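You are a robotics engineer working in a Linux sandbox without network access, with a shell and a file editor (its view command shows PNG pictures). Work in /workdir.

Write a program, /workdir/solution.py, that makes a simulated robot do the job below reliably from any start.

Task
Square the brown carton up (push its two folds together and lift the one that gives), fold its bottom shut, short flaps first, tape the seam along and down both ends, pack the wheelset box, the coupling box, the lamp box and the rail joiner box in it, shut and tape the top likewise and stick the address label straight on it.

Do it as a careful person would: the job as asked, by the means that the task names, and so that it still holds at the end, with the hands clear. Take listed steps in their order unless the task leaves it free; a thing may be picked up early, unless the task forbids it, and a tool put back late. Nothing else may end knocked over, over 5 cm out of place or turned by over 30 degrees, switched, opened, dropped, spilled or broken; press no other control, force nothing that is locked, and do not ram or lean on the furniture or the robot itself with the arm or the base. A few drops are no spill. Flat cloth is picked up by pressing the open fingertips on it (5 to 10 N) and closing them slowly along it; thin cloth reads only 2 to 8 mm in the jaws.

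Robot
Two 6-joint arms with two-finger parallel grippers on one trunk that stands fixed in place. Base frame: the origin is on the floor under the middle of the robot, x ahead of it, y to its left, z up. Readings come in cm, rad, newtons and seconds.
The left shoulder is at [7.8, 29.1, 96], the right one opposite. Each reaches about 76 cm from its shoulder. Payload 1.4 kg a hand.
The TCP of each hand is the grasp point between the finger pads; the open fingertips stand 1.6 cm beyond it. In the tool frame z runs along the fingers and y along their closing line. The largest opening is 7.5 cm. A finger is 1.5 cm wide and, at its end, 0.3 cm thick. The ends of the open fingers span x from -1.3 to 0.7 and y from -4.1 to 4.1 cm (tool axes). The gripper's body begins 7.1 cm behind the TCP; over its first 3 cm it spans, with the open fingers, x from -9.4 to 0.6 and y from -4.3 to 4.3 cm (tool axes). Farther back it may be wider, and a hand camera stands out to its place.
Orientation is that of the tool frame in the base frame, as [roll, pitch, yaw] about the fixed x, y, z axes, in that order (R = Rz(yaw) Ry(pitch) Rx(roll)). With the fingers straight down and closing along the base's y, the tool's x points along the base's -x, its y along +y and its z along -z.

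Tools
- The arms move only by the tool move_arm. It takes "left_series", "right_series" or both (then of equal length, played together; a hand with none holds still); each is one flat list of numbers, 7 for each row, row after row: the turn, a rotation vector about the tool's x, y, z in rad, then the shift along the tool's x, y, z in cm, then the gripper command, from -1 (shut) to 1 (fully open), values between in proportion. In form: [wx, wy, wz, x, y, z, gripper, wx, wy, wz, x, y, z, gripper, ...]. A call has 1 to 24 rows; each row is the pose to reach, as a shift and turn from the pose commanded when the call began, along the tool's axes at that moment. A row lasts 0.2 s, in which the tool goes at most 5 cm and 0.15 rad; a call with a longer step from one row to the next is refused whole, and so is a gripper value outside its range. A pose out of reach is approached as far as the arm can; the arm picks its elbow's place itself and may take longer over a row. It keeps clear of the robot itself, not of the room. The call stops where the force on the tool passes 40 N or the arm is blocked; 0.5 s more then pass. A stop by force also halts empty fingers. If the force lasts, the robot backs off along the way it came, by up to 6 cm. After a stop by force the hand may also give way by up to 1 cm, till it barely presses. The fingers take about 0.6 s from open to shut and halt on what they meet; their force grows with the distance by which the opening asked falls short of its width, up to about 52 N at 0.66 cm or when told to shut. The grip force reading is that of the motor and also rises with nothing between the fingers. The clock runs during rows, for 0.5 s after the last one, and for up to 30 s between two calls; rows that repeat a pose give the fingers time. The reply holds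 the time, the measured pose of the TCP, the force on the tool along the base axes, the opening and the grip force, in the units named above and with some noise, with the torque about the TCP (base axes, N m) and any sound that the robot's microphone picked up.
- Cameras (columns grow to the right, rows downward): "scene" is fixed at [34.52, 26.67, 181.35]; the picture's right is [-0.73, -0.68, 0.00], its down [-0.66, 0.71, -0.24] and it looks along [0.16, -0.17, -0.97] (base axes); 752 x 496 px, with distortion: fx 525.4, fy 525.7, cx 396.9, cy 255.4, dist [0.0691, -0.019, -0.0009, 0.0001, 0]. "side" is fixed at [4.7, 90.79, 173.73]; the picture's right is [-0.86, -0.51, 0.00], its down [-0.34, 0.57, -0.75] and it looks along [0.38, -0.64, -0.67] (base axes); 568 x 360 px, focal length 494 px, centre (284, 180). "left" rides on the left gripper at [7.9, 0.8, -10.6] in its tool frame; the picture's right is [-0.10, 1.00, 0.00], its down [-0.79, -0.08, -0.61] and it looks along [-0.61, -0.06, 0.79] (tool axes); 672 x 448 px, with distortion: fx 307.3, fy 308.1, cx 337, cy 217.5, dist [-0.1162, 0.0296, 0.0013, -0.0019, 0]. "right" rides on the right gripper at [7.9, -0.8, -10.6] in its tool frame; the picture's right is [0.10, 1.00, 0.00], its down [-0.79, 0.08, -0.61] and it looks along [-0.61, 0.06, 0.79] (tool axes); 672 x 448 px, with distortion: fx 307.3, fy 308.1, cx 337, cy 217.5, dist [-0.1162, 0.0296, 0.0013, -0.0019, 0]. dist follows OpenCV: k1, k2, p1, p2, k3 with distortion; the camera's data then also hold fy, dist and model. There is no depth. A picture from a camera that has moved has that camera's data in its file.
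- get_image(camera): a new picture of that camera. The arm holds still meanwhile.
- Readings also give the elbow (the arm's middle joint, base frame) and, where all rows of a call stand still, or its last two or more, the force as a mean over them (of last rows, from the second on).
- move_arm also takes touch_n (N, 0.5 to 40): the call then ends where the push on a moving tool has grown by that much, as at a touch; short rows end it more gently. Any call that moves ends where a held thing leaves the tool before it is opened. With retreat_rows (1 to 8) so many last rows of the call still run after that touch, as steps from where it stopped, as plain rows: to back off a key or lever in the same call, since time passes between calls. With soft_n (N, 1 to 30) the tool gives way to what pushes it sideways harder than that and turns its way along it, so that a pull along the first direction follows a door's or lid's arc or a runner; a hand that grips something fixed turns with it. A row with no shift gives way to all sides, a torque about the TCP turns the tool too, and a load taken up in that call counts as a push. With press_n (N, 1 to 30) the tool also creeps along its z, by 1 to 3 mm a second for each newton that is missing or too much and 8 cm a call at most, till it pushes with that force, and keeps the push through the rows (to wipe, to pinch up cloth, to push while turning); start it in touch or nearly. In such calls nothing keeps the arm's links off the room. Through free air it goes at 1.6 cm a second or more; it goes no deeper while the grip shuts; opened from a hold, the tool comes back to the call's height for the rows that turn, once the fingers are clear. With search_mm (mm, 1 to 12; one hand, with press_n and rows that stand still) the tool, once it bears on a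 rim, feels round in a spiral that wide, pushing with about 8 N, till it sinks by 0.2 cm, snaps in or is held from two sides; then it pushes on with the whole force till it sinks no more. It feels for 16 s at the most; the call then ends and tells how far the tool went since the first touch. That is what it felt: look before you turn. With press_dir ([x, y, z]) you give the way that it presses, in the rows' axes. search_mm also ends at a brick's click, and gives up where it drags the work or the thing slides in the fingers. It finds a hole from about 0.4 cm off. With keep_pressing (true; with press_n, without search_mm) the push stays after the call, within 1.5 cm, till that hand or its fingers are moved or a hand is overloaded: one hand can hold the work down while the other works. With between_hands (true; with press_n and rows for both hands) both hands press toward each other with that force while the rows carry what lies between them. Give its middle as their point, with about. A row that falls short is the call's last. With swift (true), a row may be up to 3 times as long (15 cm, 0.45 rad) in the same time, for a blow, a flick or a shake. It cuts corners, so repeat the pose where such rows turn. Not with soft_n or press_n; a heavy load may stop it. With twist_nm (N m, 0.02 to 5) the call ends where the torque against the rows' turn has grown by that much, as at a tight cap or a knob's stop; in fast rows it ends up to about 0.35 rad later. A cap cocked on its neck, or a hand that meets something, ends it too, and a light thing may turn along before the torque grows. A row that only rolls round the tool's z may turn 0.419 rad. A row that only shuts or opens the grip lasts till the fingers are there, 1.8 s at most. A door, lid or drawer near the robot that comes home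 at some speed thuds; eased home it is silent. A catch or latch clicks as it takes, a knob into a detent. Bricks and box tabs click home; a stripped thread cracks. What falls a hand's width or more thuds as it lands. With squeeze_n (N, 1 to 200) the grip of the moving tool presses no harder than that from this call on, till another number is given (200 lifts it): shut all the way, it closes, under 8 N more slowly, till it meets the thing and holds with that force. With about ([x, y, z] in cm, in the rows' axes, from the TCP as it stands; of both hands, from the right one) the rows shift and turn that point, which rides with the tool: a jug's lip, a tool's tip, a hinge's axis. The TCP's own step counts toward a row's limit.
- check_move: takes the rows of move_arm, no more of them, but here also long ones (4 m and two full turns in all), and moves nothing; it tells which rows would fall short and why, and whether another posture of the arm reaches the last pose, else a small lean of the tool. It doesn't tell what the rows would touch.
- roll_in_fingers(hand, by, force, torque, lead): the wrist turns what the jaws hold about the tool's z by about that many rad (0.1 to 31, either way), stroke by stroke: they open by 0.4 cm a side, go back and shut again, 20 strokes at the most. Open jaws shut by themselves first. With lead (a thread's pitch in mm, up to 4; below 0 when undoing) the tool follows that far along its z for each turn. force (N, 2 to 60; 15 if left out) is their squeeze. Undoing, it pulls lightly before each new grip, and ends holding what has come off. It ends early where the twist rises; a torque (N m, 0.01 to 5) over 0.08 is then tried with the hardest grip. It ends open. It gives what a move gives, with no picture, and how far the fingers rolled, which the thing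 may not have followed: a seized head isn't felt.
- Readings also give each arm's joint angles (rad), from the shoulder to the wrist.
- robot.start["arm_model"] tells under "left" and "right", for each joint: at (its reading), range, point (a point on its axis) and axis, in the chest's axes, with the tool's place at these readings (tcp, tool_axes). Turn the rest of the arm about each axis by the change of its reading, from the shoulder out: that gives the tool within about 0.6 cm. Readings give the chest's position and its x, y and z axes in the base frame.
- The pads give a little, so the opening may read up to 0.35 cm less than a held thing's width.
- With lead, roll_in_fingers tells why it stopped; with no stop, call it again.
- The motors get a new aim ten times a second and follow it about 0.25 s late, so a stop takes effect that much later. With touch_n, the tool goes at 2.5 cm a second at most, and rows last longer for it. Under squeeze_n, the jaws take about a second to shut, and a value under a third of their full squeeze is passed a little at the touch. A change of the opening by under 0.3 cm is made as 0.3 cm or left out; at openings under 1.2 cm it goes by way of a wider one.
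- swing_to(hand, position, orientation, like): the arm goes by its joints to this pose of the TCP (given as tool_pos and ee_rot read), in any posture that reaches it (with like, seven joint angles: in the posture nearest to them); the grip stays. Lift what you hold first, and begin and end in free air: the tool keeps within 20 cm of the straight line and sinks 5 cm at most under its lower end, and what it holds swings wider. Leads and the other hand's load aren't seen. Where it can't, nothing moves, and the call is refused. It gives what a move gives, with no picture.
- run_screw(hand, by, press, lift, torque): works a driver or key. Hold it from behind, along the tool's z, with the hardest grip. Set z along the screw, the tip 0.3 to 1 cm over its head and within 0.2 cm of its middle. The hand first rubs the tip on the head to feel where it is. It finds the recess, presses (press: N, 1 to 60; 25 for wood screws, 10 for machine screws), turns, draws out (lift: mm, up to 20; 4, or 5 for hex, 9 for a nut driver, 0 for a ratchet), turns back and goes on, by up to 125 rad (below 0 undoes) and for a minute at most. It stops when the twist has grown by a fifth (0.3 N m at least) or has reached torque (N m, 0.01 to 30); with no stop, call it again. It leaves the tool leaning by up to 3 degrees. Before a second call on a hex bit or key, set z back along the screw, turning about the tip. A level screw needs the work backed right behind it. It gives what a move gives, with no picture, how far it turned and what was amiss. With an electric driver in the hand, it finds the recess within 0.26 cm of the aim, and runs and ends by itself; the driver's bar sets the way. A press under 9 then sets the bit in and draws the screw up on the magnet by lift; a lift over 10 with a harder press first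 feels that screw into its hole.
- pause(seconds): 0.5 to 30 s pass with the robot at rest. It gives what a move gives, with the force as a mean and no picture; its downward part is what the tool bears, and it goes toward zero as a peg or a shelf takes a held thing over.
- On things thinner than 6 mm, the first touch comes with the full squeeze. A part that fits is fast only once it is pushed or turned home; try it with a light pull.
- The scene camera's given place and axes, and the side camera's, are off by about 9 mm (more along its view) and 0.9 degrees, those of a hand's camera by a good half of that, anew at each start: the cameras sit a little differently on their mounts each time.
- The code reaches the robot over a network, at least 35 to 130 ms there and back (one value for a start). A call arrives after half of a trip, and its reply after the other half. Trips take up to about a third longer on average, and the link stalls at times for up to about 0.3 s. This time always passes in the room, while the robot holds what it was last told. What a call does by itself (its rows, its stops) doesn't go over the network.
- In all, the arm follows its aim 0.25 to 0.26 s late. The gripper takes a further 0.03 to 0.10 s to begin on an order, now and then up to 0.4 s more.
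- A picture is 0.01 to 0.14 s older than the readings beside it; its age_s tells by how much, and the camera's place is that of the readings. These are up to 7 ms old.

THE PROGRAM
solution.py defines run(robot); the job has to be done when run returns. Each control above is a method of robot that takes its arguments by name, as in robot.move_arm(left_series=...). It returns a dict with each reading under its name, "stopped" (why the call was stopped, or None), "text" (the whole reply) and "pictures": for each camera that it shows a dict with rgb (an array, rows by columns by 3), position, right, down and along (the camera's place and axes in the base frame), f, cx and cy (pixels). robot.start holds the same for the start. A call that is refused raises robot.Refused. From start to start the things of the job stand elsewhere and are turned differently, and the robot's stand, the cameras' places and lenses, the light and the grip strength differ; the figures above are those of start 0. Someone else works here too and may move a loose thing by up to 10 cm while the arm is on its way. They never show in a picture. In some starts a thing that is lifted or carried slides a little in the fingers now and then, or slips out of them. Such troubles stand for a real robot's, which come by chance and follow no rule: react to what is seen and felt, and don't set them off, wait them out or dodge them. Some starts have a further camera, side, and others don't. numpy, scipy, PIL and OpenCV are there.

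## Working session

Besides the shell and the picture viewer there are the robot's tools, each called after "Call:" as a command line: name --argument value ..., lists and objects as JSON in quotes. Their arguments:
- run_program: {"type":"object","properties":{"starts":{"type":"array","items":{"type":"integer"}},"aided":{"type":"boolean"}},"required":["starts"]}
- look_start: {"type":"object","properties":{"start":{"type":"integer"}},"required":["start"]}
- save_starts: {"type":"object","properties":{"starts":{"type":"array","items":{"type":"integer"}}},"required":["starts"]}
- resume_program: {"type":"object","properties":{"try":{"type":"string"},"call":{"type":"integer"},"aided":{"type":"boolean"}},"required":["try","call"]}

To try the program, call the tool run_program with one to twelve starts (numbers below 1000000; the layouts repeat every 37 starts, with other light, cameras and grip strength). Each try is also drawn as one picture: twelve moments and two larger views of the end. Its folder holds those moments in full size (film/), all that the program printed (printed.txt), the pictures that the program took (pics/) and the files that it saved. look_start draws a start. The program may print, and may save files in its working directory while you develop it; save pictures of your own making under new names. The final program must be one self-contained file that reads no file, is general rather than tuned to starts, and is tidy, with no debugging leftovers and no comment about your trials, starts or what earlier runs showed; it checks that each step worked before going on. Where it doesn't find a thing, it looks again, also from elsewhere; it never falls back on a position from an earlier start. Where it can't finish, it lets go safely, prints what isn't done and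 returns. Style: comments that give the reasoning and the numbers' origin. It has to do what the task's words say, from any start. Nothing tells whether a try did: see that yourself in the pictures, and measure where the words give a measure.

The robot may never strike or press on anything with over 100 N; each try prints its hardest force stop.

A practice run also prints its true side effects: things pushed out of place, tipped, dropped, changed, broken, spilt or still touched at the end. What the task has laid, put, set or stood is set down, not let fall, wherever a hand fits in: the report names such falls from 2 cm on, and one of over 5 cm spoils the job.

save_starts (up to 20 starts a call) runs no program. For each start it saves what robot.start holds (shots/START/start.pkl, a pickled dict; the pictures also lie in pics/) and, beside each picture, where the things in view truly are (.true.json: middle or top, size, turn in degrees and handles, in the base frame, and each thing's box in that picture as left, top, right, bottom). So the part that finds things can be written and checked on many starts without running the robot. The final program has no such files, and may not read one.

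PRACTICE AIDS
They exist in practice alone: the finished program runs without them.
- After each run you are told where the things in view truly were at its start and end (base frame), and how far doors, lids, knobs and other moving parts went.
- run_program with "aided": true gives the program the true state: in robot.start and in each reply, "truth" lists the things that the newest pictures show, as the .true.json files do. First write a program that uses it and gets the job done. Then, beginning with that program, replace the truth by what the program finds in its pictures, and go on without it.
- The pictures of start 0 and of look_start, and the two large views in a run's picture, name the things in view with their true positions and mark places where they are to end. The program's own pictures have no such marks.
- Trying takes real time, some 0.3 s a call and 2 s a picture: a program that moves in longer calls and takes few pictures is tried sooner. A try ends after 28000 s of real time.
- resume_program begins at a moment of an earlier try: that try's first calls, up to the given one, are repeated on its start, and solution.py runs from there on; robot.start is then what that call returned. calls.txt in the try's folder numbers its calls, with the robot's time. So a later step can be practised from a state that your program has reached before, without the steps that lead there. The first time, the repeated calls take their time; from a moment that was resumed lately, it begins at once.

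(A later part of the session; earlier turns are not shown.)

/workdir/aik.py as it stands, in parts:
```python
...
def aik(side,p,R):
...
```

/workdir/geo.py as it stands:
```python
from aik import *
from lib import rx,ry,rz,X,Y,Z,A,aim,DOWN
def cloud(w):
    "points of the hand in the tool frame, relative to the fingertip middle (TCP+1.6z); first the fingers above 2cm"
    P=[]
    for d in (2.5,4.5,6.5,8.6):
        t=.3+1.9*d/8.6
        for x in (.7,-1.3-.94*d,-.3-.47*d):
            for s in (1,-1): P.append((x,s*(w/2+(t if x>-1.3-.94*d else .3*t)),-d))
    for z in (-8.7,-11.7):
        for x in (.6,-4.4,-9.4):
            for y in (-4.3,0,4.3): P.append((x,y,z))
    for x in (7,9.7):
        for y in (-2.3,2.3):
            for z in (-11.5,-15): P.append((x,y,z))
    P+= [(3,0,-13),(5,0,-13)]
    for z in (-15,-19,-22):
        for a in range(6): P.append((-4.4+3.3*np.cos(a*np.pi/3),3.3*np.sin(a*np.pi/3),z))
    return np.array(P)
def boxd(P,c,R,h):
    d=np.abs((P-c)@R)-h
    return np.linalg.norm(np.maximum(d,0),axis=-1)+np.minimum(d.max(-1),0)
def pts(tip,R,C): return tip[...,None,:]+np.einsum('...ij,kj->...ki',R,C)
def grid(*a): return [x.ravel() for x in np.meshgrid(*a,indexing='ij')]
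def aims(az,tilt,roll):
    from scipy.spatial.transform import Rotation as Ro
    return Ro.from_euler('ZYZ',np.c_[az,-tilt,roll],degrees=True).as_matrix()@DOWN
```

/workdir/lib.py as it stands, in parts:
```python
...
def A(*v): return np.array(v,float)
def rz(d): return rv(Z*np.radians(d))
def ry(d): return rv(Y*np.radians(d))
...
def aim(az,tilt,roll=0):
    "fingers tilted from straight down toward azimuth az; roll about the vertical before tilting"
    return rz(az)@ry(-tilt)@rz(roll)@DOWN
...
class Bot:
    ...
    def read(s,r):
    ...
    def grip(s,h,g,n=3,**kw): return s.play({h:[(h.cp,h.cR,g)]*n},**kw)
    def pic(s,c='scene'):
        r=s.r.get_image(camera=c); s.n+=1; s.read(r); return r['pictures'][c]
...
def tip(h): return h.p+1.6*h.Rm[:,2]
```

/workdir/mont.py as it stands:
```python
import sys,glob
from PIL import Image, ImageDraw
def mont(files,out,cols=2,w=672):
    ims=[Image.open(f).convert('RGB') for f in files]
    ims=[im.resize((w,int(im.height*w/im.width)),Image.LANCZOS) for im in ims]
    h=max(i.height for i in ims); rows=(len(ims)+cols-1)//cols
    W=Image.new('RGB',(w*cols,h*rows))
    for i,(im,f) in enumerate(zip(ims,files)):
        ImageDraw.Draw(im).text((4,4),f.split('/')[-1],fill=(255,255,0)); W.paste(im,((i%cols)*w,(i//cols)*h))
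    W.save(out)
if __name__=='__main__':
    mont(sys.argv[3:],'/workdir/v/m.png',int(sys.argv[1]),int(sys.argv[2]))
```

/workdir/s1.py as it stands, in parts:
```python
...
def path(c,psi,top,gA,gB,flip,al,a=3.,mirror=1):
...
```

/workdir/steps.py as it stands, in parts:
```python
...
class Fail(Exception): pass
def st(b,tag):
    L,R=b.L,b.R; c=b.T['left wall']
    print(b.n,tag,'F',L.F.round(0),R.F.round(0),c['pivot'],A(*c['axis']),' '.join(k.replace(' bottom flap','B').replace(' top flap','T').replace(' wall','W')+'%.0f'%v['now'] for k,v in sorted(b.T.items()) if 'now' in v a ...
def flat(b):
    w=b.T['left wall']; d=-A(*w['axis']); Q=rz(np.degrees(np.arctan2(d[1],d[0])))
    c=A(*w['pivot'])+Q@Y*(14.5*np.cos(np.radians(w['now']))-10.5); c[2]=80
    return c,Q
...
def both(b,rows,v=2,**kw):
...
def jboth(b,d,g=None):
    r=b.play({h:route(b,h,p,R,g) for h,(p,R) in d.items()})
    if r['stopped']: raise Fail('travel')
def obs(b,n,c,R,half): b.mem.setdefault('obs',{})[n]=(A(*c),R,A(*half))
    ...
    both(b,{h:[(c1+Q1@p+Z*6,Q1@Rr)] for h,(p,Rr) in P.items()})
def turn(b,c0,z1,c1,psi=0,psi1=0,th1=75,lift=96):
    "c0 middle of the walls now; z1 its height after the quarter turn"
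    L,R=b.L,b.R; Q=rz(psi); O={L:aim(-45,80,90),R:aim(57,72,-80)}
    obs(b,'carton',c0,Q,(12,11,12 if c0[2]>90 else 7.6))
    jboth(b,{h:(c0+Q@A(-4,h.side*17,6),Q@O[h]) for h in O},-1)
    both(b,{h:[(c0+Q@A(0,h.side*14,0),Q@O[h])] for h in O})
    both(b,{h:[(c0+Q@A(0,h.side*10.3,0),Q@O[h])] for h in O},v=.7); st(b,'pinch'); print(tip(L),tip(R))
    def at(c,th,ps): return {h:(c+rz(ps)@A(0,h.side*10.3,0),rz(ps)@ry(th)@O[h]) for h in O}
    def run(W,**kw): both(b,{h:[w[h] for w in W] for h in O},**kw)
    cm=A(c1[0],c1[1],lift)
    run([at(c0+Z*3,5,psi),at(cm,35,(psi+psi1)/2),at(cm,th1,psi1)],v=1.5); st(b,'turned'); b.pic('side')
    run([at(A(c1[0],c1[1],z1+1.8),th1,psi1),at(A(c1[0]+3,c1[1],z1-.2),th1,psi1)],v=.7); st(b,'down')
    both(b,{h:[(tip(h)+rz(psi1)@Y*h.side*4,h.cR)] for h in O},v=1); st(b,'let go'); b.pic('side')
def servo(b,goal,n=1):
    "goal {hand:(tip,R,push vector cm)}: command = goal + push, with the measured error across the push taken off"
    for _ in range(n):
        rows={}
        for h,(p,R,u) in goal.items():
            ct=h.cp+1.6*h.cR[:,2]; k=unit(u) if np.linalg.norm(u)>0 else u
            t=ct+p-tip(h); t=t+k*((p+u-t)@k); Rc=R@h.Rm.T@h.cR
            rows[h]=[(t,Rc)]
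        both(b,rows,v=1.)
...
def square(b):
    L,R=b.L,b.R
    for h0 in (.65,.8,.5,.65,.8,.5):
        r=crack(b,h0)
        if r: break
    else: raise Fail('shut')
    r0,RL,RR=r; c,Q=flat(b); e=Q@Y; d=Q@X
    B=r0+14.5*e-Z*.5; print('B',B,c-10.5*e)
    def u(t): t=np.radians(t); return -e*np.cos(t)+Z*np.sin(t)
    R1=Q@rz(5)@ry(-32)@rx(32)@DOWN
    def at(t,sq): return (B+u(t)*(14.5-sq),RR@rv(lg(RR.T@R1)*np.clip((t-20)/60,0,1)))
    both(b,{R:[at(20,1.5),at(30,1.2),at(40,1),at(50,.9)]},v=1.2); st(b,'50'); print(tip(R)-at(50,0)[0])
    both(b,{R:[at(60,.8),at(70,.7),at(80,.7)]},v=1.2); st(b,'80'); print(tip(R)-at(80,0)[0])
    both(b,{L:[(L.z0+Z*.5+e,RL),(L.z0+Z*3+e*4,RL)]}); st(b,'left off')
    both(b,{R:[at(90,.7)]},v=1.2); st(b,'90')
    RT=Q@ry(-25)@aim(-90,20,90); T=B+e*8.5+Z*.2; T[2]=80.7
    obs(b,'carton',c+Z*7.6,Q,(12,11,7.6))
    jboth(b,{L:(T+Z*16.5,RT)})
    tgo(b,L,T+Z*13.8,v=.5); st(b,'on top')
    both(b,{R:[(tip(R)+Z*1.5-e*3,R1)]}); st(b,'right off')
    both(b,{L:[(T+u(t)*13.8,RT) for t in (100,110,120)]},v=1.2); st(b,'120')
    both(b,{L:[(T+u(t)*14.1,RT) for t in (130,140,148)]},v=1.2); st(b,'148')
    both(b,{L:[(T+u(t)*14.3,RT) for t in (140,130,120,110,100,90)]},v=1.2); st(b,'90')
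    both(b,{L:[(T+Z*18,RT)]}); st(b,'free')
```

View /workdir/v/m.png

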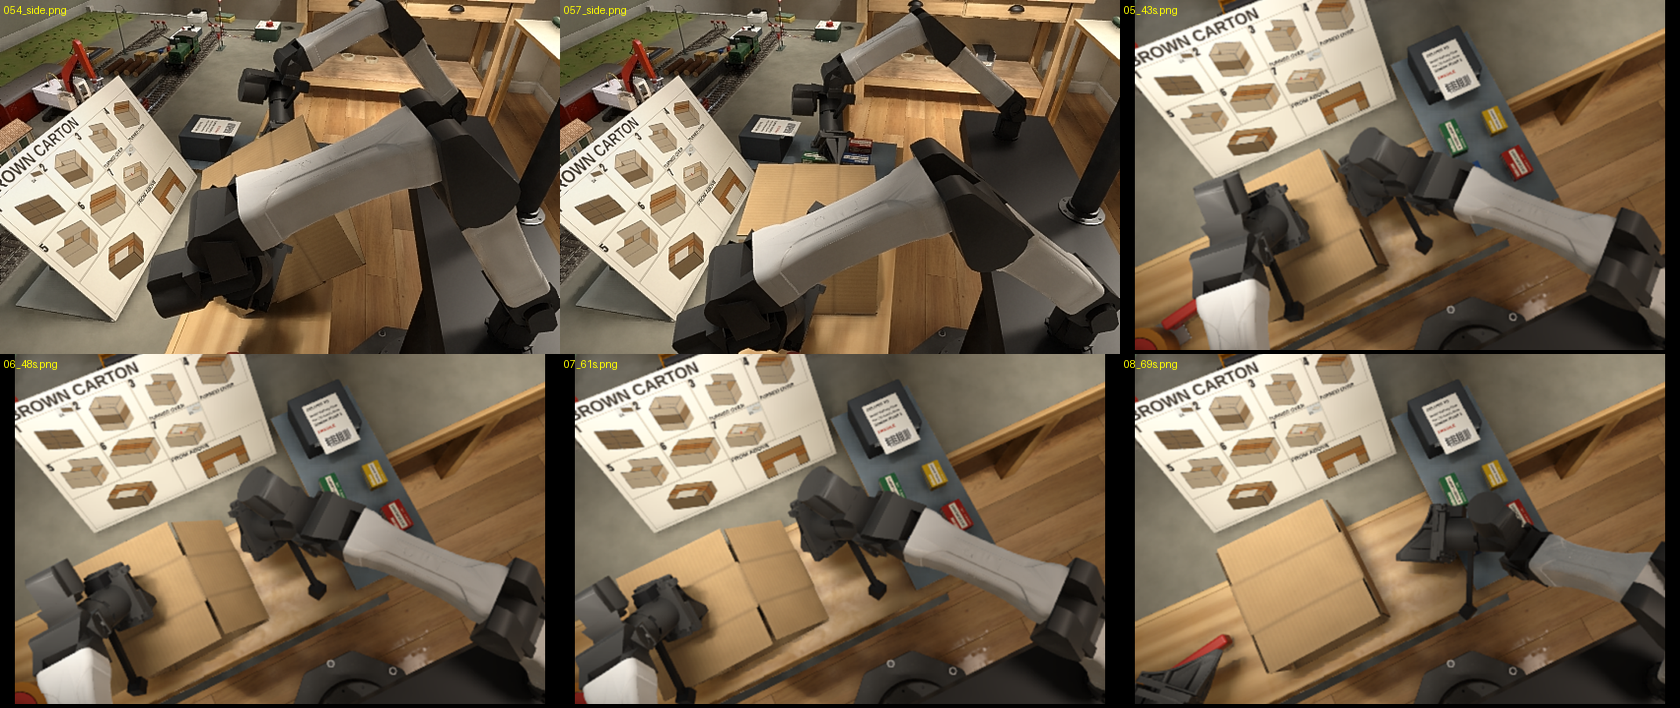

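```bash
cd /workdir; cat > s3.py <<'E'
from geo import *
az,ti,ro=grid(np.arange(-100,101,5),np.arange(50,91,5),np.arange(-180,180,15))
R=aims(az,ti,ro); C=cloud(0)
for side in (1,-1):
    m=np.full(len(az),9.); cl=np.full(len(az),9.)
    for P in (A(45,21,87.6),A(42,13,87.6),A(40,16,97),A(50,16,94.5),A(50,22,87.6),A(48,10,85)):
        t=P+Y*side*10.85
        m=np.minimum(m,aik(side,t-1.6*R[...,2],R)[1])
        W=pts(np.tile(t,(len(az),1)),R,C)
        cl=np.minimum(cl,np.minimum((side*(W[...,1]-t[1])+np.where(C[:,2]>-5,1,0)).min(-1),W[...,2].min(-1)-(81 if side>0 else 85)+(3 if P[2]<86 and side<0 else 0)))
    nz=-side*R[:,1,2]
    sc=np.minimum(np.minimum(m*6,cl),1.5)+nz
    for i in np.argsort(-sc)[:8]: print(side,az[i],ti[i],ro[i],m[i].round(2),cl[i].round(1),nz[i].round(2),R[i][:,0])
E
python3 s3.py
```

```text
1 -70 70 90 0.26 2.7 0.88 [-0.94 -0.34 -0.  ]
1 -70 70 75 0.26 2.7 0.88 [-0.94 -0.25 -0.24]
1 -70 70 60 0.28 1.5 0.88 [-0.87 -0.14 -0.47]
1 -70 65 105 0.31 1.7 0.85 [-0.87 -0.43  0.23]
1 -70 65 90 0.3 2.6 0.85 [-0.94 -0.34 -0.  ]
1 -65 70 60 0.31 1.5 0.85 [-0.86 -0.21 -0.47]
1 -65 70 90 0.31 2.6 0.85 [-0.91 -0.42 -0.  ]
1 -65 70 75 0.31 2.6 0.85 [-0.91 -0.33 -0.24]
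-1 90 70 -90 0.33 1.5 0.94 [-1.  0. -0.]
-1 90 70 -75 0.32 1.5 0.94 [-0.97 -0.09 -0.24]
-1 85 70 -75 0.46 1.5 0.94 [-0.97 -0.   -0.24]
-1 85 70 -90 0.45 1.5 0.94 [-1.    0.09 -0.  ]
-1 80 70 -90 0.52 1.5 0.93 [-0.98  0.17 -0.  ]
-1 80 70 -75 0.52 1.5 0.93 [-0.97  0.08 -0.24]
-1 75 70 -90 0.59 1.5 0.91 [-0.97  0.26 -0.  ]
-1 75 70 -75 0.6 1.5 0.91 [-0.96  0.16 -0.24]
```

```bash
cd /workdir; python3 - <<'E'
s=open('steps.py').read()
a=s.index('def turn'); z=s.index('def servo')
s=s[:a]+'''def turn(b,P0,psi,path,sq=.7,spin=20):
    "P0 middle of the pinch axis; path [(P,psi,hand turn)]"
    L,R=b.L,b.R; O={L:aim(-65,70,90),R:aim(72,70,-90)}
    def at(P,ps,th,w,up=0):
        out={}
        for h in O:
            Rr=rz(ps)@ry(th)@O[h]; out[h]=(P+rz(ps)@Y*h.side*w/2-Rr@A(.7,0,0)+Z*up,Rr)
        return out
    def run(W,**kw): both(b,{h:[w[h] for w in W] for h in O},**kw)
    def width(ps): return (tip(L)+L.Rm[:,0]*.7-tip(R)-R.Rm[:,0]*.7)@rz(ps)@Y
    jboth(b,at(P0,psi,0,27,1),-1)
    run([at(P0,psi,0,24),at(P0,psi,0,21.3)],v=.7); w=width(psi); st(b,'pinch %.2f'%w); print(tip(L),tip(R))
    w=min(w,22.2)-sq
    run([at(P0,psi,0,w)],v=.7)
    for P,ps,th in path:
        run([at(P,ps,th,w)],v=1); st(b,'path %.2f'%width(ps))
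    run([at(P,ps,th,w+2.5),at(P,ps,th,w+7)],v=1); st(b,'let go')
'''+s[z:]
s=s.replace("""    both(b,{L:[(T+u(t)*14.1,RT) for t in (130,140,148)]},v=1.2); st(b,'148')
    both(b,{L:[(T+u(t)*14.3,RT) for t in (140,130,120,110,100,90)]},v=1.2); st(b,'90')""","""    both(b,{L:[(T+u(t)*14.1,RT) for t in (130,136)]},v=1.2); b.pause(10)
    both(b,{L:[(T+u(t)*14.3,RT) for t in (130,120,110,100,88)]},v=1.2); st(b,'90')""")
open('steps.py','w').write(s)
s=open('lib.py').read()
s=s.replace("    def pic(s","    def pause(s,t): s.read(s.r.pause(seconds=t)); s.n+=1\n    def pic(s")
open('lib.py','w').write(s)
E
cat > solution.py <<'E'
import sys; sys.path.insert(0,'/workdir')
from steps import *
def run(robot):
    b=Bot(robot); L,R=b.L,b.R; b.verbose=False
    c,Q=flat(b); psi=np.degrees(np.arctan2(Q[1,0],Q[0,0]))
    obs(b,'carton',c+Z*7.6,Q,(12,11,7.6))
    turn(b,c+Q@A(-2.6,0,7.6),psi,[(A(44,19,92),0,0),(A(41,16,96.8),0,0),(A(41,16,97),0,20),(A(45,16,96),0,20),(A(48,16,94.5),0,20)])
    b.pic('scene')
E
```

```text
(no output)
```

Call:
resume_program --try "034_start31" --call 35 --aided true

```text
start 31: the program ran to its end; ended at 82 s after 10 calls; force stops 0; side effects: none; picture: runs/035_start31/film.png
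truly, at the start (base frame, cm): brown carton middle [48.0, 20.5, 80.2], turned -90.0 degrees; wheelset box middle [45.0, -12.7, 83.1], turned 0.0 degrees; brown carton inside top [44.0, 20.5, 87.6], turned -90.0 degrees; coupling box middle [44.9, -22.1, 82.6], turned 2.0 degrees; lamp box middle [55.3, -12.7, 82.8], turned -2.0 degrees; rail joiner box middle [55.0, -22.1, 82.7], turned -2.0 degrees; address label middle [67.0, -17.5, 88.9], turned -90.0 degrees; spares board middle [56.0, -17.5, 80.7], turned -90.0 degrees; brown carton back bottom flap middle [39.7, 6.0, 81.1], turned to 0.0 degrees (shut 90.0, open 0.0); brown carton right bottom flap middle [40.1, 2.7, 80.4], turned to -0.0 degrees (shut 90.0, open 0.0); brown carton front bottom flap middle [39.7, 20.5, 80.2], turned to 0.0 degrees (shut 90.0, open 0.0); brown carton left bottom flap middle [40.1, 23.8, 80.8], turned to 0.0 degrees (shut 90.0, open 0.0); brown carton back wall middle [48.0, 6.0, 81.1], turned to 178.0 degrees (shut 90.0, open 0.0); label feeder middle [69.6, -17.5, 85.1], turned -90.0 degrees; brown carton right wall middle [48.0, 2.7, 80.4], turned to 2.0 degrees (shut 90.0, open 0.0); brown carton left wall middle [48.0, 23.8, 80.8], turned to 2.0 degrees (shut 90.0, open 0.0)
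truly, at the end (base frame, cm): brown carton middle [48.9, 16.2, 95.0], turned -71.0 degrees; wheelset box middle [45.0, -12.7, 83.1], turned 0.0 degrees; coupling box middle [44.9, -22.1, 82.6], turned 2.0 degrees; lamp box middle [55.3, -12.7, 82.8], turned -2.0 degrees; rail joiner box middle [55.0, -22.1, 82.7], turned -2.0 degrees; address label middle [67.0, -17.5, 88.9], turned -90.0 degrees; brown carton right top flap middle [45.1, 3.1, 87.6], turned to -0.0 degrees (shut 90.0, open 0.0); brown carton right wall middle [52.5, 5.7, 87.6], turned to 86.2 degrees (shut 90.0, open 0.0); brown carton left bottom flap middle [53.0, 28.4, 87.6], turned to -0.0 degrees (shut 90.0, open 0.0); brown carton left wall middle [45.6, 25.9, 87.6], turned to 86.2 degrees (shut 90.0, open 0.0); brown carton left top flap middle [38.2, 23.3, 87.6], turned to -0.0 degrees (shut 90.0, open 0.0); brown carton front top flap middle [41.1, 13.5, 95.0], turned to 0.4 degrees (shut 90.0, open 0.0); brown carton right bottom flap middle [60.0, 8.2, 87.6], turned to -0.0 degrees (shut 90.0, open 0.0); brown carton front bottom flap middle [56.7, 18.9, 95.0], turned to 0.1 degrees (shut 90.0, open 0.0); brown carton back top flap middle [41.4, 12.6, 80.3], turned to 1.2 degrees (shut 90.0, open 0.0); brown carton back wall middle [49.2, 15.3, 80.2], turned to 93.8 degrees (shut 90.0, open 0.0)
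truly, parts that move: brown carton back bottom flap turns from 90 (shut) to 0 (open) degrees: 0 at the start, 0 to 0 on the way, 0 at the end; brown carton right bottom flap turns from 90 (shut) to 0 (open) degrees: -0 at the start, -0 to -0 on the way, -0 at the end; brown carton front bottom flap turns from 90 (shut) to 0 (open) degrees: 0 at the start, 0 to 0.1 on the way, 0.1 at the end; brown carton left bottom flap turns from 90 (shut) to 0 (open) degrees: 0 at the start, 0 to 0 on the way, -0 at the end; brown carton back wall turns from 90 (shut) to 0 (open) degrees: 178 at the start, 45 to 178 on the way, 93.8 at the end; brown carton right wall turns from 90 (shut) to 0 (open) degrees: 2 at the start, 2 to 135 on the way, 86.2 at the end; brown carton left wall turns from 90 (shut) to 0 (open) degrees: 2 at the start, 2 to 135 on the way, 86.2 at the end; brown carton back top flap turns from 90 (shut) to 0 (open) degrees: 0 at the start, 0 to 1.2 on the way, 1.2 at the end
37 pinch 21.66 F [1. 4. 2.] [-1. -4.  0.] [48.4, 31.5, 94.9] [-1.   -0.04  0.  ] leftW90
[46.41 32.23 87.4 ] [47.36 10.07 87.5 ]
39 path 21.51 F [ 1.  4. -1.] [ 2. -3. -1.] [48.8, 28.9, 97.7] [-0.96 -0.01  0.3 ] leftW86
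40 path 21.48 F [ 2.  5. -1.] [ 2. -3. -0.] [49.0, 26.1, 95.5] [-0.22 -0.02  0.97] leftW84
41 path 21.48 F [-2.  3. -0.] [-1. -4.  1.] [47.2, 26.2, 91.5] [0.34 0.01 0.94] leftW84
42 path 21.53 F [-1.  4.  1.] [-1. -4.  1.] [50.4, 26.3, 90.1] [0.48 0.03 0.88] leftW85
43 path 21.46 F [-2.  4.  1.] [-0. -4.  2.] [52.3, 26.3, 88.4] [0.66 0.05 0.75] leftW85
44 let go F [-2. -2. -0.] [-0. -0.  0.] [45.8, 25.2, 80.3] [0.95 0.33 0.  ] leftW86
```

```bash
cd /workdir; cat > solution.py <<'E'
import sys; sys.path.insert(0,'/workdir')
from steps import *
def run(robot):
    b=Bot(robot); L,R=b.L,b.R; b.verbose=False
    c,Q=flat(b); psi=np.degrees(np.arctan2(Q[1,0],Q[0,0]))
    obs(b,'carton',c+Z*7.6,Q,(12,11,7.6))
    turn(b,c+Q@A(-2.6,0,7.6),psi,[(A(44,19,92),0,0),(A(43,14,96.8),-10,0),(A(44,14,96),-10,0),(A(46,14,94.6),-10,0)])
    b.pic('scene'); b.pic('side')
E
```

```text
(no output)
```

Call:
resume_program --try "034_start31" --call 35 --aided true

```text
start 31: the program ran to its end; ended at 80 s after 10 calls; force stops 0; side effects: none; picture: runs/036_start31/film.png
truly, at the start (base frame, cm): brown carton middle [48.0, 20.5, 80.2], turned -90.0 degrees; wheelset box middle [45.0, -12.7, 83.1], turned 0.0 degrees; brown carton inside top [44.0, 20.5, 87.6], turned -90.0 degrees; coupling box middle [44.9, -22.1, 82.6], turned 2.0 degrees; lamp box middle [55.3, -12.7, 82.8], turned -2.0 degrees; rail joiner box middle [55.0, -22.1, 82.7], turned -2.0 degrees; address label middle [67.0, -17.5, 88.9], turned -90.0 degrees; spares board middle [56.0, -17.5, 80.7], turned -90.0 degrees; brown carton back bottom flap middle [39.7, 6.0, 81.1], turned to 0.0 degrees (shut 90.0, open 0.0); brown carton right bottom flap middle [40.1, 2.7, 80.4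], turned to -0.0 degrees (shut 90.0, open 0.0); brown carton front bottom flap middle [39.7, 20.5, 80.2], turned to 0.0 degrees (shut 90.0, open 0.0); brown carton left bottom flap middle [40.1, 23.8, 80.8], turned to 0.0 degrees (shut 90.0, open 0.0); brown carton back wall middle [48.0, 6.0, 81.1], turned to 178.0 degrees (shut 90.0, open 0.0); label feeder middle [69.6, -17.5, 85.1], turned -90.0 degrees; brown carton right wall middle [48.0, 2.7, 80.4], turned to 2.0 degrees (shut 90.0, open 0.0); brown carton left wall middle [48.0, 23.8, 80.8], turned to 2.0 degrees (shut 90.0, open 0.0)
truly, at the end (base frame, cm): brown carton middle [39.6, 15.6, 91.9], turned -96.0 degrees; wheelset box middle [45.0, -12.7, 83.1], turned 0.0 degrees; brown carton inside top [46.9, 14.8, 95.9], turned -96.0 degrees; coupling box middle [44.9, -22.1, 82.6], turned 2.0 degrees; lamp box middle [55.3, -12.7, 82.8], turned -2.0 degrees; rail joiner box middle [55.0, -22.1, 82.7], turned -2.0 degrees; address label middle [67.0, -17.5, 88.9], turned -90.0 degrees; brown carton right wall middle [45.6, 3.3, 91.9], turned to 82.8 degrees (shut 90.0, open 0.0); brown carton left wall middle [48.0, 24.5, 91.9], turned to 82.8 degrees (shut 90.0, open 0.0); brown carton left bottom flap middle [48.0, 24.5, 99.8], turned to -0.0 degrees (shut 90.0, open 0.0); brown carton right bottom flap middle [45.6, 3.3, 99.8], turned to -0.0 degrees (shut 90.0, open 0.0); brown carton right top flap middle [45.6, 3.3, 84.0], turned to -0.0 degrees (shut 90.0, open 0.0); brown carton left top flap middle [48.0, 24.5, 84.0], turned to -0.0 degrees (shut 90.0, open 0.0); brown carton back wall middle [54.0, 12.2, 91.9], turned to 97.2 degrees (shut 90.0, open 0.0); brown carton front bottom flap middle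 [39.6, 15.6, 100.2], turned to 0.1 degrees (shut 90.0, open 0.0); brown carton back bottom flap middle [54.0, 12.2, 100.2], turned to 0.0 degrees (shut 90.0, open 0.0)
truly, parts that move: brown carton back bottom flap turns from 90 (shut) to 0 (open) degrees: 0 at the start, 0 to 0 on the way, 0 at the end; brown carton right bottom flap turns from 90 (shut) to 0 (open) degrees: -0 at the start, -0 to -0 on the way, -0 at the end; brown carton front bottom flap turns from 90 (shut) to 0 (open) degrees: 0 at the start, 0 to 0.1 on the way, 0.1 at the end; brown carton left bottom flap turns from 90 (shut) to 0 (open) degrees: 0 at the start, 0 to 0 on the way, -0 at the end; brown carton back wall turns from 90 (shut) to 0 (open) degrees: 178 at the start, 45 to 178 on the way, 97.2 at the end; brown carton right wall turns from 90 (shut) to 0 (open) degrees: 2 at the start, 2 to 135 on the way, 82.8 at the end; brown carton left wall turns from 90 (shut) to 0 (open) degrees: 2 at the start, 2 to 135 on the way, 82.8 at the end; brown carton back top flap turns from 90 (shut) to 0 (open) degrees: 0 at the start, 0 to 0 on the way, 0 at the end
37 pinch 21.66 F [1. 5. 0.] [-1. -4. -0.] [48.4, 31.5, 94.9] [-1.   -0.04  0.  ] leftW89
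[46.39 32.21 87.43] [47.31 10.05 87.51]
39 path 21.50 F [ 1.  3. -0.] [ 1. -2. -1.] [48.9, 28.9, 97.7] [-0.95 -0.01  0.3 ] leftW85
40 path 21.53 F [-0.  1. -0.] [ 0. -2. -2.] [52.5, 22.6, 97.0] [-0.41  0.05  0.91] leftW84
41 path 21.51 F [-1.  1. -1.] [-2. -3. -0.] [52.8, 22.8, 92.0] [ 0.12 -0.02  0.99] leftW84
42 path 21.48 F [2. 7. 1.] [-2. -4.  2.] [55.0, 22.7, 91.9] [0. 0. 1.] leftW83
43 let go F [-2. -2. -0.] [ 2.  1. -1.] [55.0, 22.7, 91.9] [0. 0. 1.] leftW83
```

```bash
cd /workdir
cat >> steps.py <<'E'
def stand(b):
    "middle of the walls and axes of a carton that stands"
    l,r=A(*b.T['left wall']['centre']),A(*b.T['right wall']['centre']); v=l-r
    if v[1]<0: v=-v
    return (l+r)/2,rz(np.degrees(np.arctan2(-v[0],v[1])))
def short_flaps(b,top=130,dwell=10):
    L,R=b.L,b.R; c,Q=stand(b); obs(b,'carton',c,Q,(7.6,11,12))
    O={L:Q@ry(-12)@aim(-90,32,0),R:Q@ry(-12)@aim(90,35,0)}
    def at(a,r=5.5,off=.6):
        a=np.radians(a); return {h:(c+Q@A(1,h.side*(10.5-r*np.sin(a)+off*np.cos(a)),4.15+r*np.cos(a)+off*np.sin(a)),O[h]) for h in O}
    def run(W,**kw): both(b,{h:[w[h] for w in W] for h in O},**kw)
    jboth(b,at(0,5,4),-1)
    run([at(0,5,1.5),at(0,5),at(20,5),at(40,5),at(60),at(75),at(90)],v=1); st(b,'90')
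    run([at(a) for a in range(100,top+1,10)],v=1); st(b,'top'); b.pic('side')
    b.pause(dwell)
    run([at(a) for a in range(top-10,69,-10)],v=1); st(b,'back')
    run([at(30,9)]); st(b,'free'); b.pause(5); st(b,'5s'); b.pic('side')
E
cat > solution.py <<'E'
import sys; sys.path.insert(0,'/workdir')
from steps import *
def run(robot):
    b=Bot(robot); L,R=b.L,b.R; b.verbose=False
    b.pic('scene')
    short_flaps(b)
E
```

```text
(no output)
```

Call:
resume_program --try "036_start31" --call 43 --aided true

```text
start 31: the program ran to its end; ended at 110 s after 10 calls; force stops 0; side effects: none; picture: runs/037_start31/film.png
truly, at the start (base frame, cm): brown carton middle [48.0, 20.5, 80.2], turned -90.0 degrees; wheelset box middle [45.0, -12.7, 83.1], turned 0.0 degrees; brown carton inside top [44.0, 20.5, 87.6], turned -90.0 degrees; coupling box middle [44.9, -22.1, 82.6], turned 2.0 degrees; lamp box middle [55.3, -12.7, 82.8], turned -2.0 degrees; rail joiner box middle [55.0, -22.1, 82.7], turned -2.0 degrees; address label middle [67.0, -17.5, 88.9], turned -90.0 degrees; spares board middle [56.0, -17.5, 80.7], turned -90.0 degrees; brown carton back bottom flap middle [39.7, 6.0, 81.1], turned to 0.0 degrees (shut 90.0, open 0.0); brown carton right bottom flap middle [40.1, 2.7, 80.4], turned to -0.0 degrees (shut 90.0, open 0.0); brown carton front bottom flap middle [39.7, 20.5, 80.2], turned to 0.0 degrees (shut 90.0, open 0.0); brown carton left bottom flap middle [40.1, 23.8, 80.8], turned to 0.0 degrees (shut 90.0, open 0.0); brown carton back wall middle [48.0, 6.0, 81.1], turned to 178.0 degrees (shut 90.0, open 0.0); label feeder middle [69.6, -17.5, 85.1], turned -90.0 degrees; brown carton right wall middle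 [48.0, 2.7, 80.4], turned to 2.0 degrees (shut 90.0, open 0.0); brown carton left wall middle [48.0, 23.8, 80.8], turned to 2.0 degrees (shut 90.0, open 0.0)
truly, at the end (base frame, cm): brown carton middle [40.4, 14.1, 91.8], turned -56.0 degrees; wheelset box middle [45.0, -12.7, 83.1], turned 0.0 degrees; brown carton inside top [46.6, 18.2, 95.8], turned -56.0 degrees; coupling box middle [44.9, -22.1, 82.6], turned 2.0 degrees; lamp box middle [55.3, -12.7, 82.8], turned -2.0 degrees; rail joiner box middle [55.0, -22.1, 82.7], turned -2.0 degrees; address label middle [67.0, -17.5, 88.9], turned -90.0 degrees; brown carton right bottom flap middle [53.4, 3.7, 99.7], turned to 1.5 degrees (shut 90.0, open 0.0); brown carton left bottom flap middle [41.7, 20.9, 99.7], turned to 9.0 degrees (shut 90.0, open 0.0); brown carton back bottom flap middle [54.9, 11.0, 100.2], turned to -1.3 degrees (shut 90.0, open 0.0); brown carton front bottom flap middle [39.7, 13.6, 100.0], turned to -11.7 degrees (shut 90.0, open 0.0); brown carton right wall middle [53.4, 3.6, 91.9], turned to 43.3 degrees (shut 90.0, open 0.0); brown carton left wall middle [41.8, 21.5, 91.9], turned to 43.3 degrees (shut 90.0, open 0.0); brown carton back wall middle [54.8, 11.0, 91.9], turned to 136.7 degrees (shut 90.0, open 0.0); brown carton right top flap middle [53.4, 3.6, 84.0], turned to -1.2 degrees (shut 90.0, open 0.0); brown carton back top flap middle [54.8, 11.0, 83.6], turned to 1.1 degrees (shut 90.0, open 0.0)
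truly, parts that move: brown carton back bottom flap turns from 90 (shut) to 0 (open) degrees: 0 at the start, -9.6 to 0 on the way, -1.3 at the end; brown carton right bottom flap turns from 90 (shut) to 0 (open) degrees: -0 at the start, -0 to 7.3 on the way, 1.5 at the end; brown carton front bottom flap turns from 90 (shut) to 0 (open) degrees: 0 at the start, -25 to 0.1 on the way, -11.7 at the end; brown carton left bottom flap turns from 90 (shut) to 0 (open) degrees: 0 at the start, 0 to 20.5 on the way, 9 at the end; brown carton back wall turns from 90 (shut) to 0 (open) degrees: 178 at the start, 45 to 178 on the way, 136.7 at the end; brown carton right wall turns from 90 (shut) to 0 (open) degrees: 2 at the start, 2 to 135 on the way, 43.3 at the end; brown carton left wall turns from 90 (shut) to 0 (open) degrees: 2 at the start, 2 to 135 on the way, 43.3 at the end; brown carton back top flap turns from 90 (shut) to 0 (open) degrees: 0 at the start, 0 to 1.1 on the way, 1.1 at the end
   UNREACHABLE left [ 49.24  29.07 102.38] 1.0094231187831966 [-0.11  0.56  0.94  1.54  0.98 -1.83]
   UNREACHABLE left [ 49.24  29.07 102.38] 1.0094231187831966 [-0.11  0.56  0.94  1.54  0.98 -1.83]
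   route tight left -0.19296277764695446
46 90 F [1. 3. 5.] [ 3. -4. 10.] [48.3, 17.6, 92.0] [-0.03 -0.01  1.  ] backB-6 frontB-16 leftB17 leftW17 rightB7
47 top F [-1.  4. 17.] [-2. -5. 17.] [48.4, 17.2, 91.9] [-0.07 -0.03  1.  ] backB-9 frontB-25 frontT-20 leftB20 leftW10 rightB6
50 back F [-1.  1. -1.] [-0. -1. -2.] [47.4, 17.7, 92.2] [0.01 0.05 1.  ] backB-5 frontB-18 frontT-21 leftB12 leftW22 rightB6
   !! ["right hand out of reach, approached as far as the arm can: row 3 (row 3: the arm can't take that pose from this posture; short by "]
51 free F [-1.  0. -1.] [1. 1. 0.] [48.9, 19.7, 91.9] [0. 0. 1.] frontB-12 frontT-21 leftB9 leftW43
52 5s F [-1.  0. -1.] [ 0. -0.  0.] [48.9, 19.7, 91.9] [0. 0. 1.] frontB-12 frontT-21 leftB9 leftW43
```

```bash
cd /workdir; python3 mont.py 3 560 runs/037*/pics/*scene.png runs/037*/pics/*side.png runs/037*/film/0[6-9]*.png; ls runs/037*/film
```

```text
00_46s.png
01_61s.png
02_69s.png
03_69s.png
04_75s.png
05_80s.png
06_85s.png
07_90s.png
08_101s.png
09_101s.png
10_110s.png
11_110s.png
```

View /workdir/v/m.png

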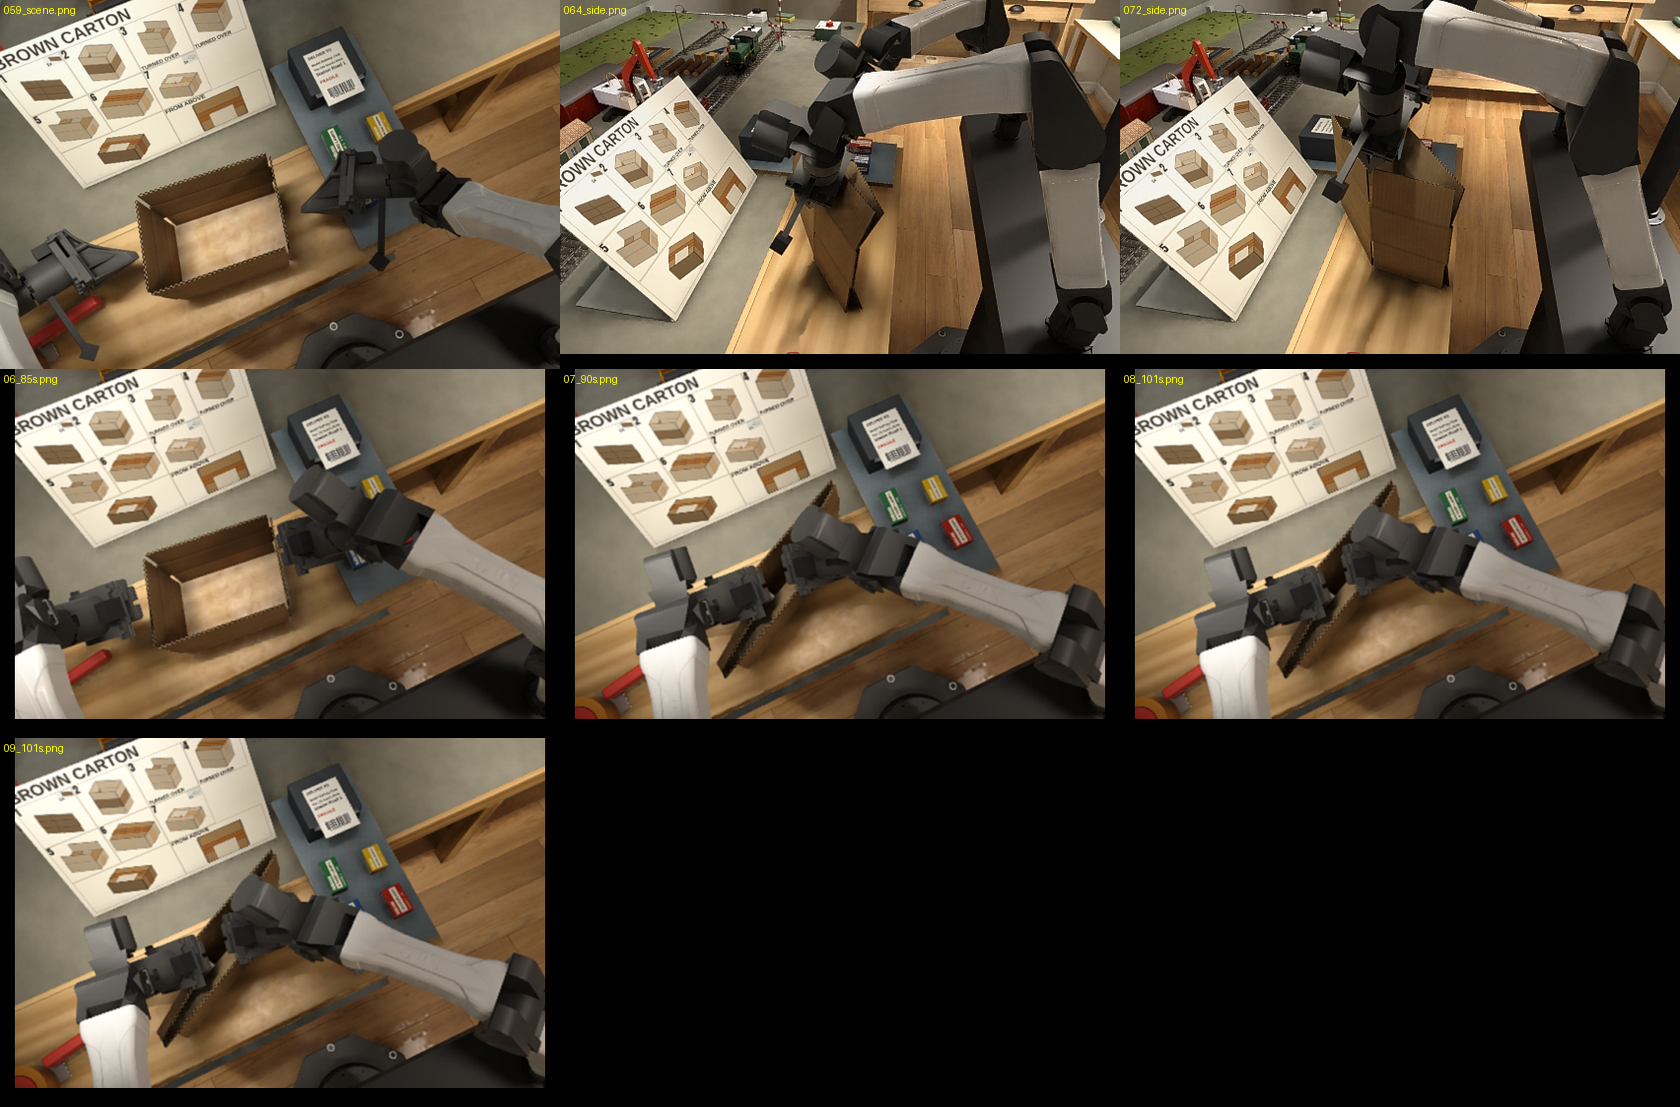

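```bash
cd /workdir; cat > solution.py <<'E'
import sys; sys.path.insert(0,'/workdir')
from steps import *
def run(robot):
    b=Bot(robot); L,R=b.L,b.R; b.verbose=False
    b.pic('scene')
    c,Q=stand(b); obs(b,'carton',c,Q,(7.6,11,12))
    O={L:Q@ry(-20)@aim(-90,50,0),R:Q@ry(-12)@aim(90,50,0)}
    def at(a,r=5.5,off=.6):
        a=np.radians(a); return {h:(c+Q@A(0,h.side*(10.5-r*np.sin(a)+off*np.cos(a)),4.15+r*np.cos(a)+off*np.sin(a))+O[h][:,0]*.3,O[h]) for h in O}
    def run(W,**kw): both(b,{h:[w[h] for w in W] for h in O},**kw)
    jboth(b,at(0,5.5,4),-1)
    for a in (-10,0,8,16,24,32,40,50,60,70,80,90):
        run([at(a)],v=.7); st(b,a); print('      ',[Q.T@(tip(h)-c) for h in O])
        if b.T['left wall']['now']<60: break
    b.pic('scene')
E
```

```text
(no output)
```

Call:
resume_program --try "036_start31" --call 43 --aided true

```text
start 31: the program ran to its end; ended at 97 s after 15 calls; force stops 0; side effects: carton left bottom is still touched; carton right bottom is still touched; picture: runs/038_start31/film.png
truly, at the start (base frame, cm): brown carton middle [48.0, 20.5, 80.2], turned -90.0 degrees; wheelset box middle [45.0, -12.7, 83.1], turned 0.0 degrees; brown carton inside top [44.0, 20.5, 87.6], turned -90.0 degrees; coupling box middle [44.9, -22.1, 82.6], turned 2.0 degrees; lamp box middle [55.3, -12.7, 82.8], turned -2.0 degrees; rail joiner box middle [55.0, -22.1, 82.7], turned -2.0 degrees; address label middle [67.0, -17.5, 88.9], turned -90.0 degrees; spares board middle [56.0, -17.5, 80.7], turned -90.0 degrees; brown carton back bottom flap middle [39.7, 6.0, 81.1], turned to 0.0 degrees (shut 90.0, open 0.0); brown carton right bottom flap middle [40.1, 2.7, 80.4], turned to -0.0 degrees (shut 90.0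, open 0.0); brown carton front bottom flap middle [39.7, 20.5, 80.2], turned to 0.0 degrees (shut 90.0, open 0.0); brown carton left bottom flap middle [40.1, 23.8, 80.8], turned to 0.0 degrees (shut 90.0, open 0.0); brown carton back wall middle [48.0, 6.0, 81.1], turned to 178.0 degrees (shut 90.0, open 0.0); label feeder middle [69.6, -17.5, 85.1], turned -90.0 degrees; brown carton right wall middle [48.0, 2.7, 80.4], turned to 2.0 degrees (shut 90.0, open 0.0); brown carton left wall middle [48.0, 23.8, 80.8], turned to 2.0 degrees (shut 90.0, open 0.0)
truly, at the end (base frame, cm): brown carton middle [39.9, 15.2, 91.9], turned -98.0 degrees; brown carton inside top [47.3, 14.2, 95.9], turned -98.0 degrees; coupling box middle [44.9, -22.1, 82.6], turned 2.0 degrees; lamp box middle [55.3, -12.7, 82.8], turned -2.0 degrees; rail joiner box middle [55.0, -22.1, 82.7], turned -2.0 degrees; address label middle [67.0, -17.5, 88.9], turned -90.0 degrees; brown carton right bottom flap middle [46.5, 6.9, 96.0], turned to 91.8 degrees (shut 90.0, open 0.0); brown carton left bottom flap middle [48.0, 20.8, 96.2], turned to 88.5 degrees (shut 90.0, open 0.0); brown carton right wall middle [45.8, 3.3, 91.9], turned to 87.4 degrees (shut 90.0, open 0.0); brown carton left wall middle [48.7, 24.4, 91.9], turned to 87.4 degrees (shut 90.0, open 0.0); brown carton front bottom flap middle [39.8, 15.2, 100.2], turned to -1.5 degrees (shut 90.0, open 0.0); brown carton back bottom flap middle [54.7, 12.5, 100.2], turned to -1.5 degrees (shut 90.0, open 0.0); brown carton back wall middle [54.6, 12.6, 91.9], turned to 92.6 degrees (shut 90.0, open 0.0); brown carton right top flap middle [45.8, 3.3, 84.0], turned to -0.0 degrees (shut 90.0, open 0.0); brown carton left top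 flap middle [48.7, 24.4, 84.0], turned to -0.0 degrees (shut 90.0, open 0.0); brown carton back top flap middle [54.4, 12.6, 83.6], turned to 2.1 degrees (shut 90.0, open 0.0)
truly, parts that move: brown carton back bottom flap turns from 90 (shut) to 0 (open) degrees: 0 at the start, -3.5 to 0 on the way, -1.5 at the end; brown carton right bottom flap turns from 90 (shut) to 0 (open) degrees: -0 at the start, -0 to 91.8 on the way, 91.8 at the end; brown carton front bottom flap turns from 90 (shut) to 0 (open) degrees: 0 at the start, -3.1 to 0.1 on the way, -1.5 at the end; brown carton left bottom flap turns from 90 (shut) to 0 (open) degrees: 0 at the start, 0 to 88.5 on the way, 88.5 at the end; brown carton back wall turns from 90 (shut) to 0 (open) degrees: 178 at the start, 92.6 to 178 on the way, 92.6 at the end; brown carton right wall turns from 90 (shut) to 0 (open) degrees: 2 at the start, 2 to 87.4 on the way, 87.4 at the end; brown carton left wall turns from 90 (shut) to 0 (open) degrees: 2 at the start, 2 to 87.4 on the way, 87.4 at the end; brown carton right top flap turns from 90 (shut) to 0 (open) degrees: -0 at the start, -0 to -0 on the way, -0 at the end
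   UNREACHABLE left [ 48.32  29.75 102.3 ] 1.9587422231127603 [-0.26  0.56  1.07  1.54  0.65 -2.06]
   !! ['left hand out of reach, approached as far as the arm can: row 18 (row 18: joint 4, 6 at its end (1 is at the shoulder); short by 1']
46 -10 F [2. 1. 1.] [-1. -1. -2.] [55.0, 22.7, 91.9] [0. 0. 1.] backT2 leftW83
       [array([ 0.15, 12.12,  9.2 ]), array([  0.01, -12.19,   9.19])]
47 0 F [1. 1. 1.] [-1. -1. -1.] [55.0, 22.7, 91.9] [0. 0. 1.] backT2 leftW83
       [array([ 0.17, 11.36,  9.31]), array([ -0.09, -11.2 ,   9.46])]
48 8 F [2. 1. 0.] [-2. -2. -0.] [55.0, 22.5, 91.9] [0. 0. 1.] leftB4 leftW83 rightB3
       [array([ 0.13, 10.69,  9.29]), array([  0.02, -10.63,   9.5 ])]
49 16 F [3. 4. 2.] [-2. -4.  0.] [55.1, 22.5, 91.9] [0. 0. 1.] backT2 leftB9 leftW83 rightB9
       [array([ 0.22, 10.09,  9.27]), array([  0.1 , -10.09,   9.38])]
50 24 F [2. 5. 2.] [-2. -5.  3.] [55.2, 22.5, 91.9] [0. 0. 1.] backT2 leftB16 leftW83 rightB15
       [array([0.24, 9.5 , 9.06]), array([ 0.18, -9.53,  9.2 ])]
51 32 F [2. 6. 3.] [ 0. -4.  4.] [55.2, 22.5, 91.9] [0. 0. 1.] backT2 leftB23 leftW83 rightB25
       [array([0.17, 8.86, 8.83]), array([ 0.29, -8.76,  8.97])]
52 40 F [0. 5. 4.] [-1. -5.  3.] [55.2, 22.5, 91.9] [0. 0. 1.] backT2 leftB32 leftW83 rightB33
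       [array([0.16, 8.07, 8.4 ]), array([ 0.37, -8.1 ,  8.64])]
53 50 F [2. 4. 4.] [-4. -8.  5.] [55.3, 22.5, 91.9] [0. 0. 1.] backB-3 backT3 frontB-2 leftB41 leftW84 rightB43
       [array([0.2 , 7.4 , 7.93]), array([ 0.45, -7.41,  8.07])]
54 60 F [0. 5. 6.] [-4. -8.  6.] [55.7, 22.5, 91.9] [0. 0. 1.] backB-4 backT4 frontB-3 leftB52 leftW84 rightB54
       [array([0.51, 6.78, 7.29]), array([ 0.65, -6.89,  7.58])]
55 70 F [1. 5. 5.] [-1. -6.  7.] [56.0, 22.7, 91.9] [0. 0. 1.] backB-2 backT4 frontB-2 leftB66 leftW86 rightB70
       [array([0.73, 6.33, 6.54]), array([ 0.66, -6.32,  6.77])]
56 80 F [0. 3. 4.] [-1. -3.  4.] [55.9, 22.9, 91.9] [0. 0. 1.] backT3 leftB81 leftW87 rightB84
       [array([0.72, 5.82, 5.61]), array([ 0.58, -5.55,  6.04])]
57 90 F [ 0. -0.  4.] [1. 1. 4.] [55.8, 23.0, 91.9] [0. 0. 1.] backT2 leftB88 leftW87 rightB92
       [array([0.64, 5.18, 5.05]), array([ 0.68, -4.55,  5.53])]
```

```bash
cd /workdir
cat > solution.py <<'E'
import sys; sys.path.insert(0,'/workdir')
from steps import *
def run(robot):
    b=Bot(robot); L,R=b.L,b.R; b.verbose=False
    c,Q=stand(b); obs(b,'carton',c,Q,(7.6,11,12))
    O={L:Q@ry(-20)@aim(-90,45,0),R:Q@ry(-12)@aim(90,45,0)}
    def at(a,r=5.5,off=.6):
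        a=np.radians(a); return {h:(c+Q@A(.5,h.side*(10.5-r*np.sin(a)+off*np.cos(a)),4.15+r*np.cos(a)+off*np.sin(a))+O[h][:,0]*.3,O[h]) for h in O}
    def run(W,**kw): both(b,{h:[w[h] for w in W] for h in O},**kw)
    run([at(100),at(110)],v=.7); st(b,110)
    run([at(a) for a in range(100,40,-10)]); st(b,'free')
    run([at(a) for a in range(60,111,10)],v=.7); st(b,110); b.pause(10)
    run([at(a) for a in range(100,50,-10)]); st(b,'free')
    run([at(a) for a in range(60,126,5)],v=.7); st(b,125); b.pause(10)
    run([at(a) for a in range(110,60,-10)]); st(b,'free'); b.pause(10); st(b,'10s')
    b.pic('side')
E
```

```text
(no output)
```

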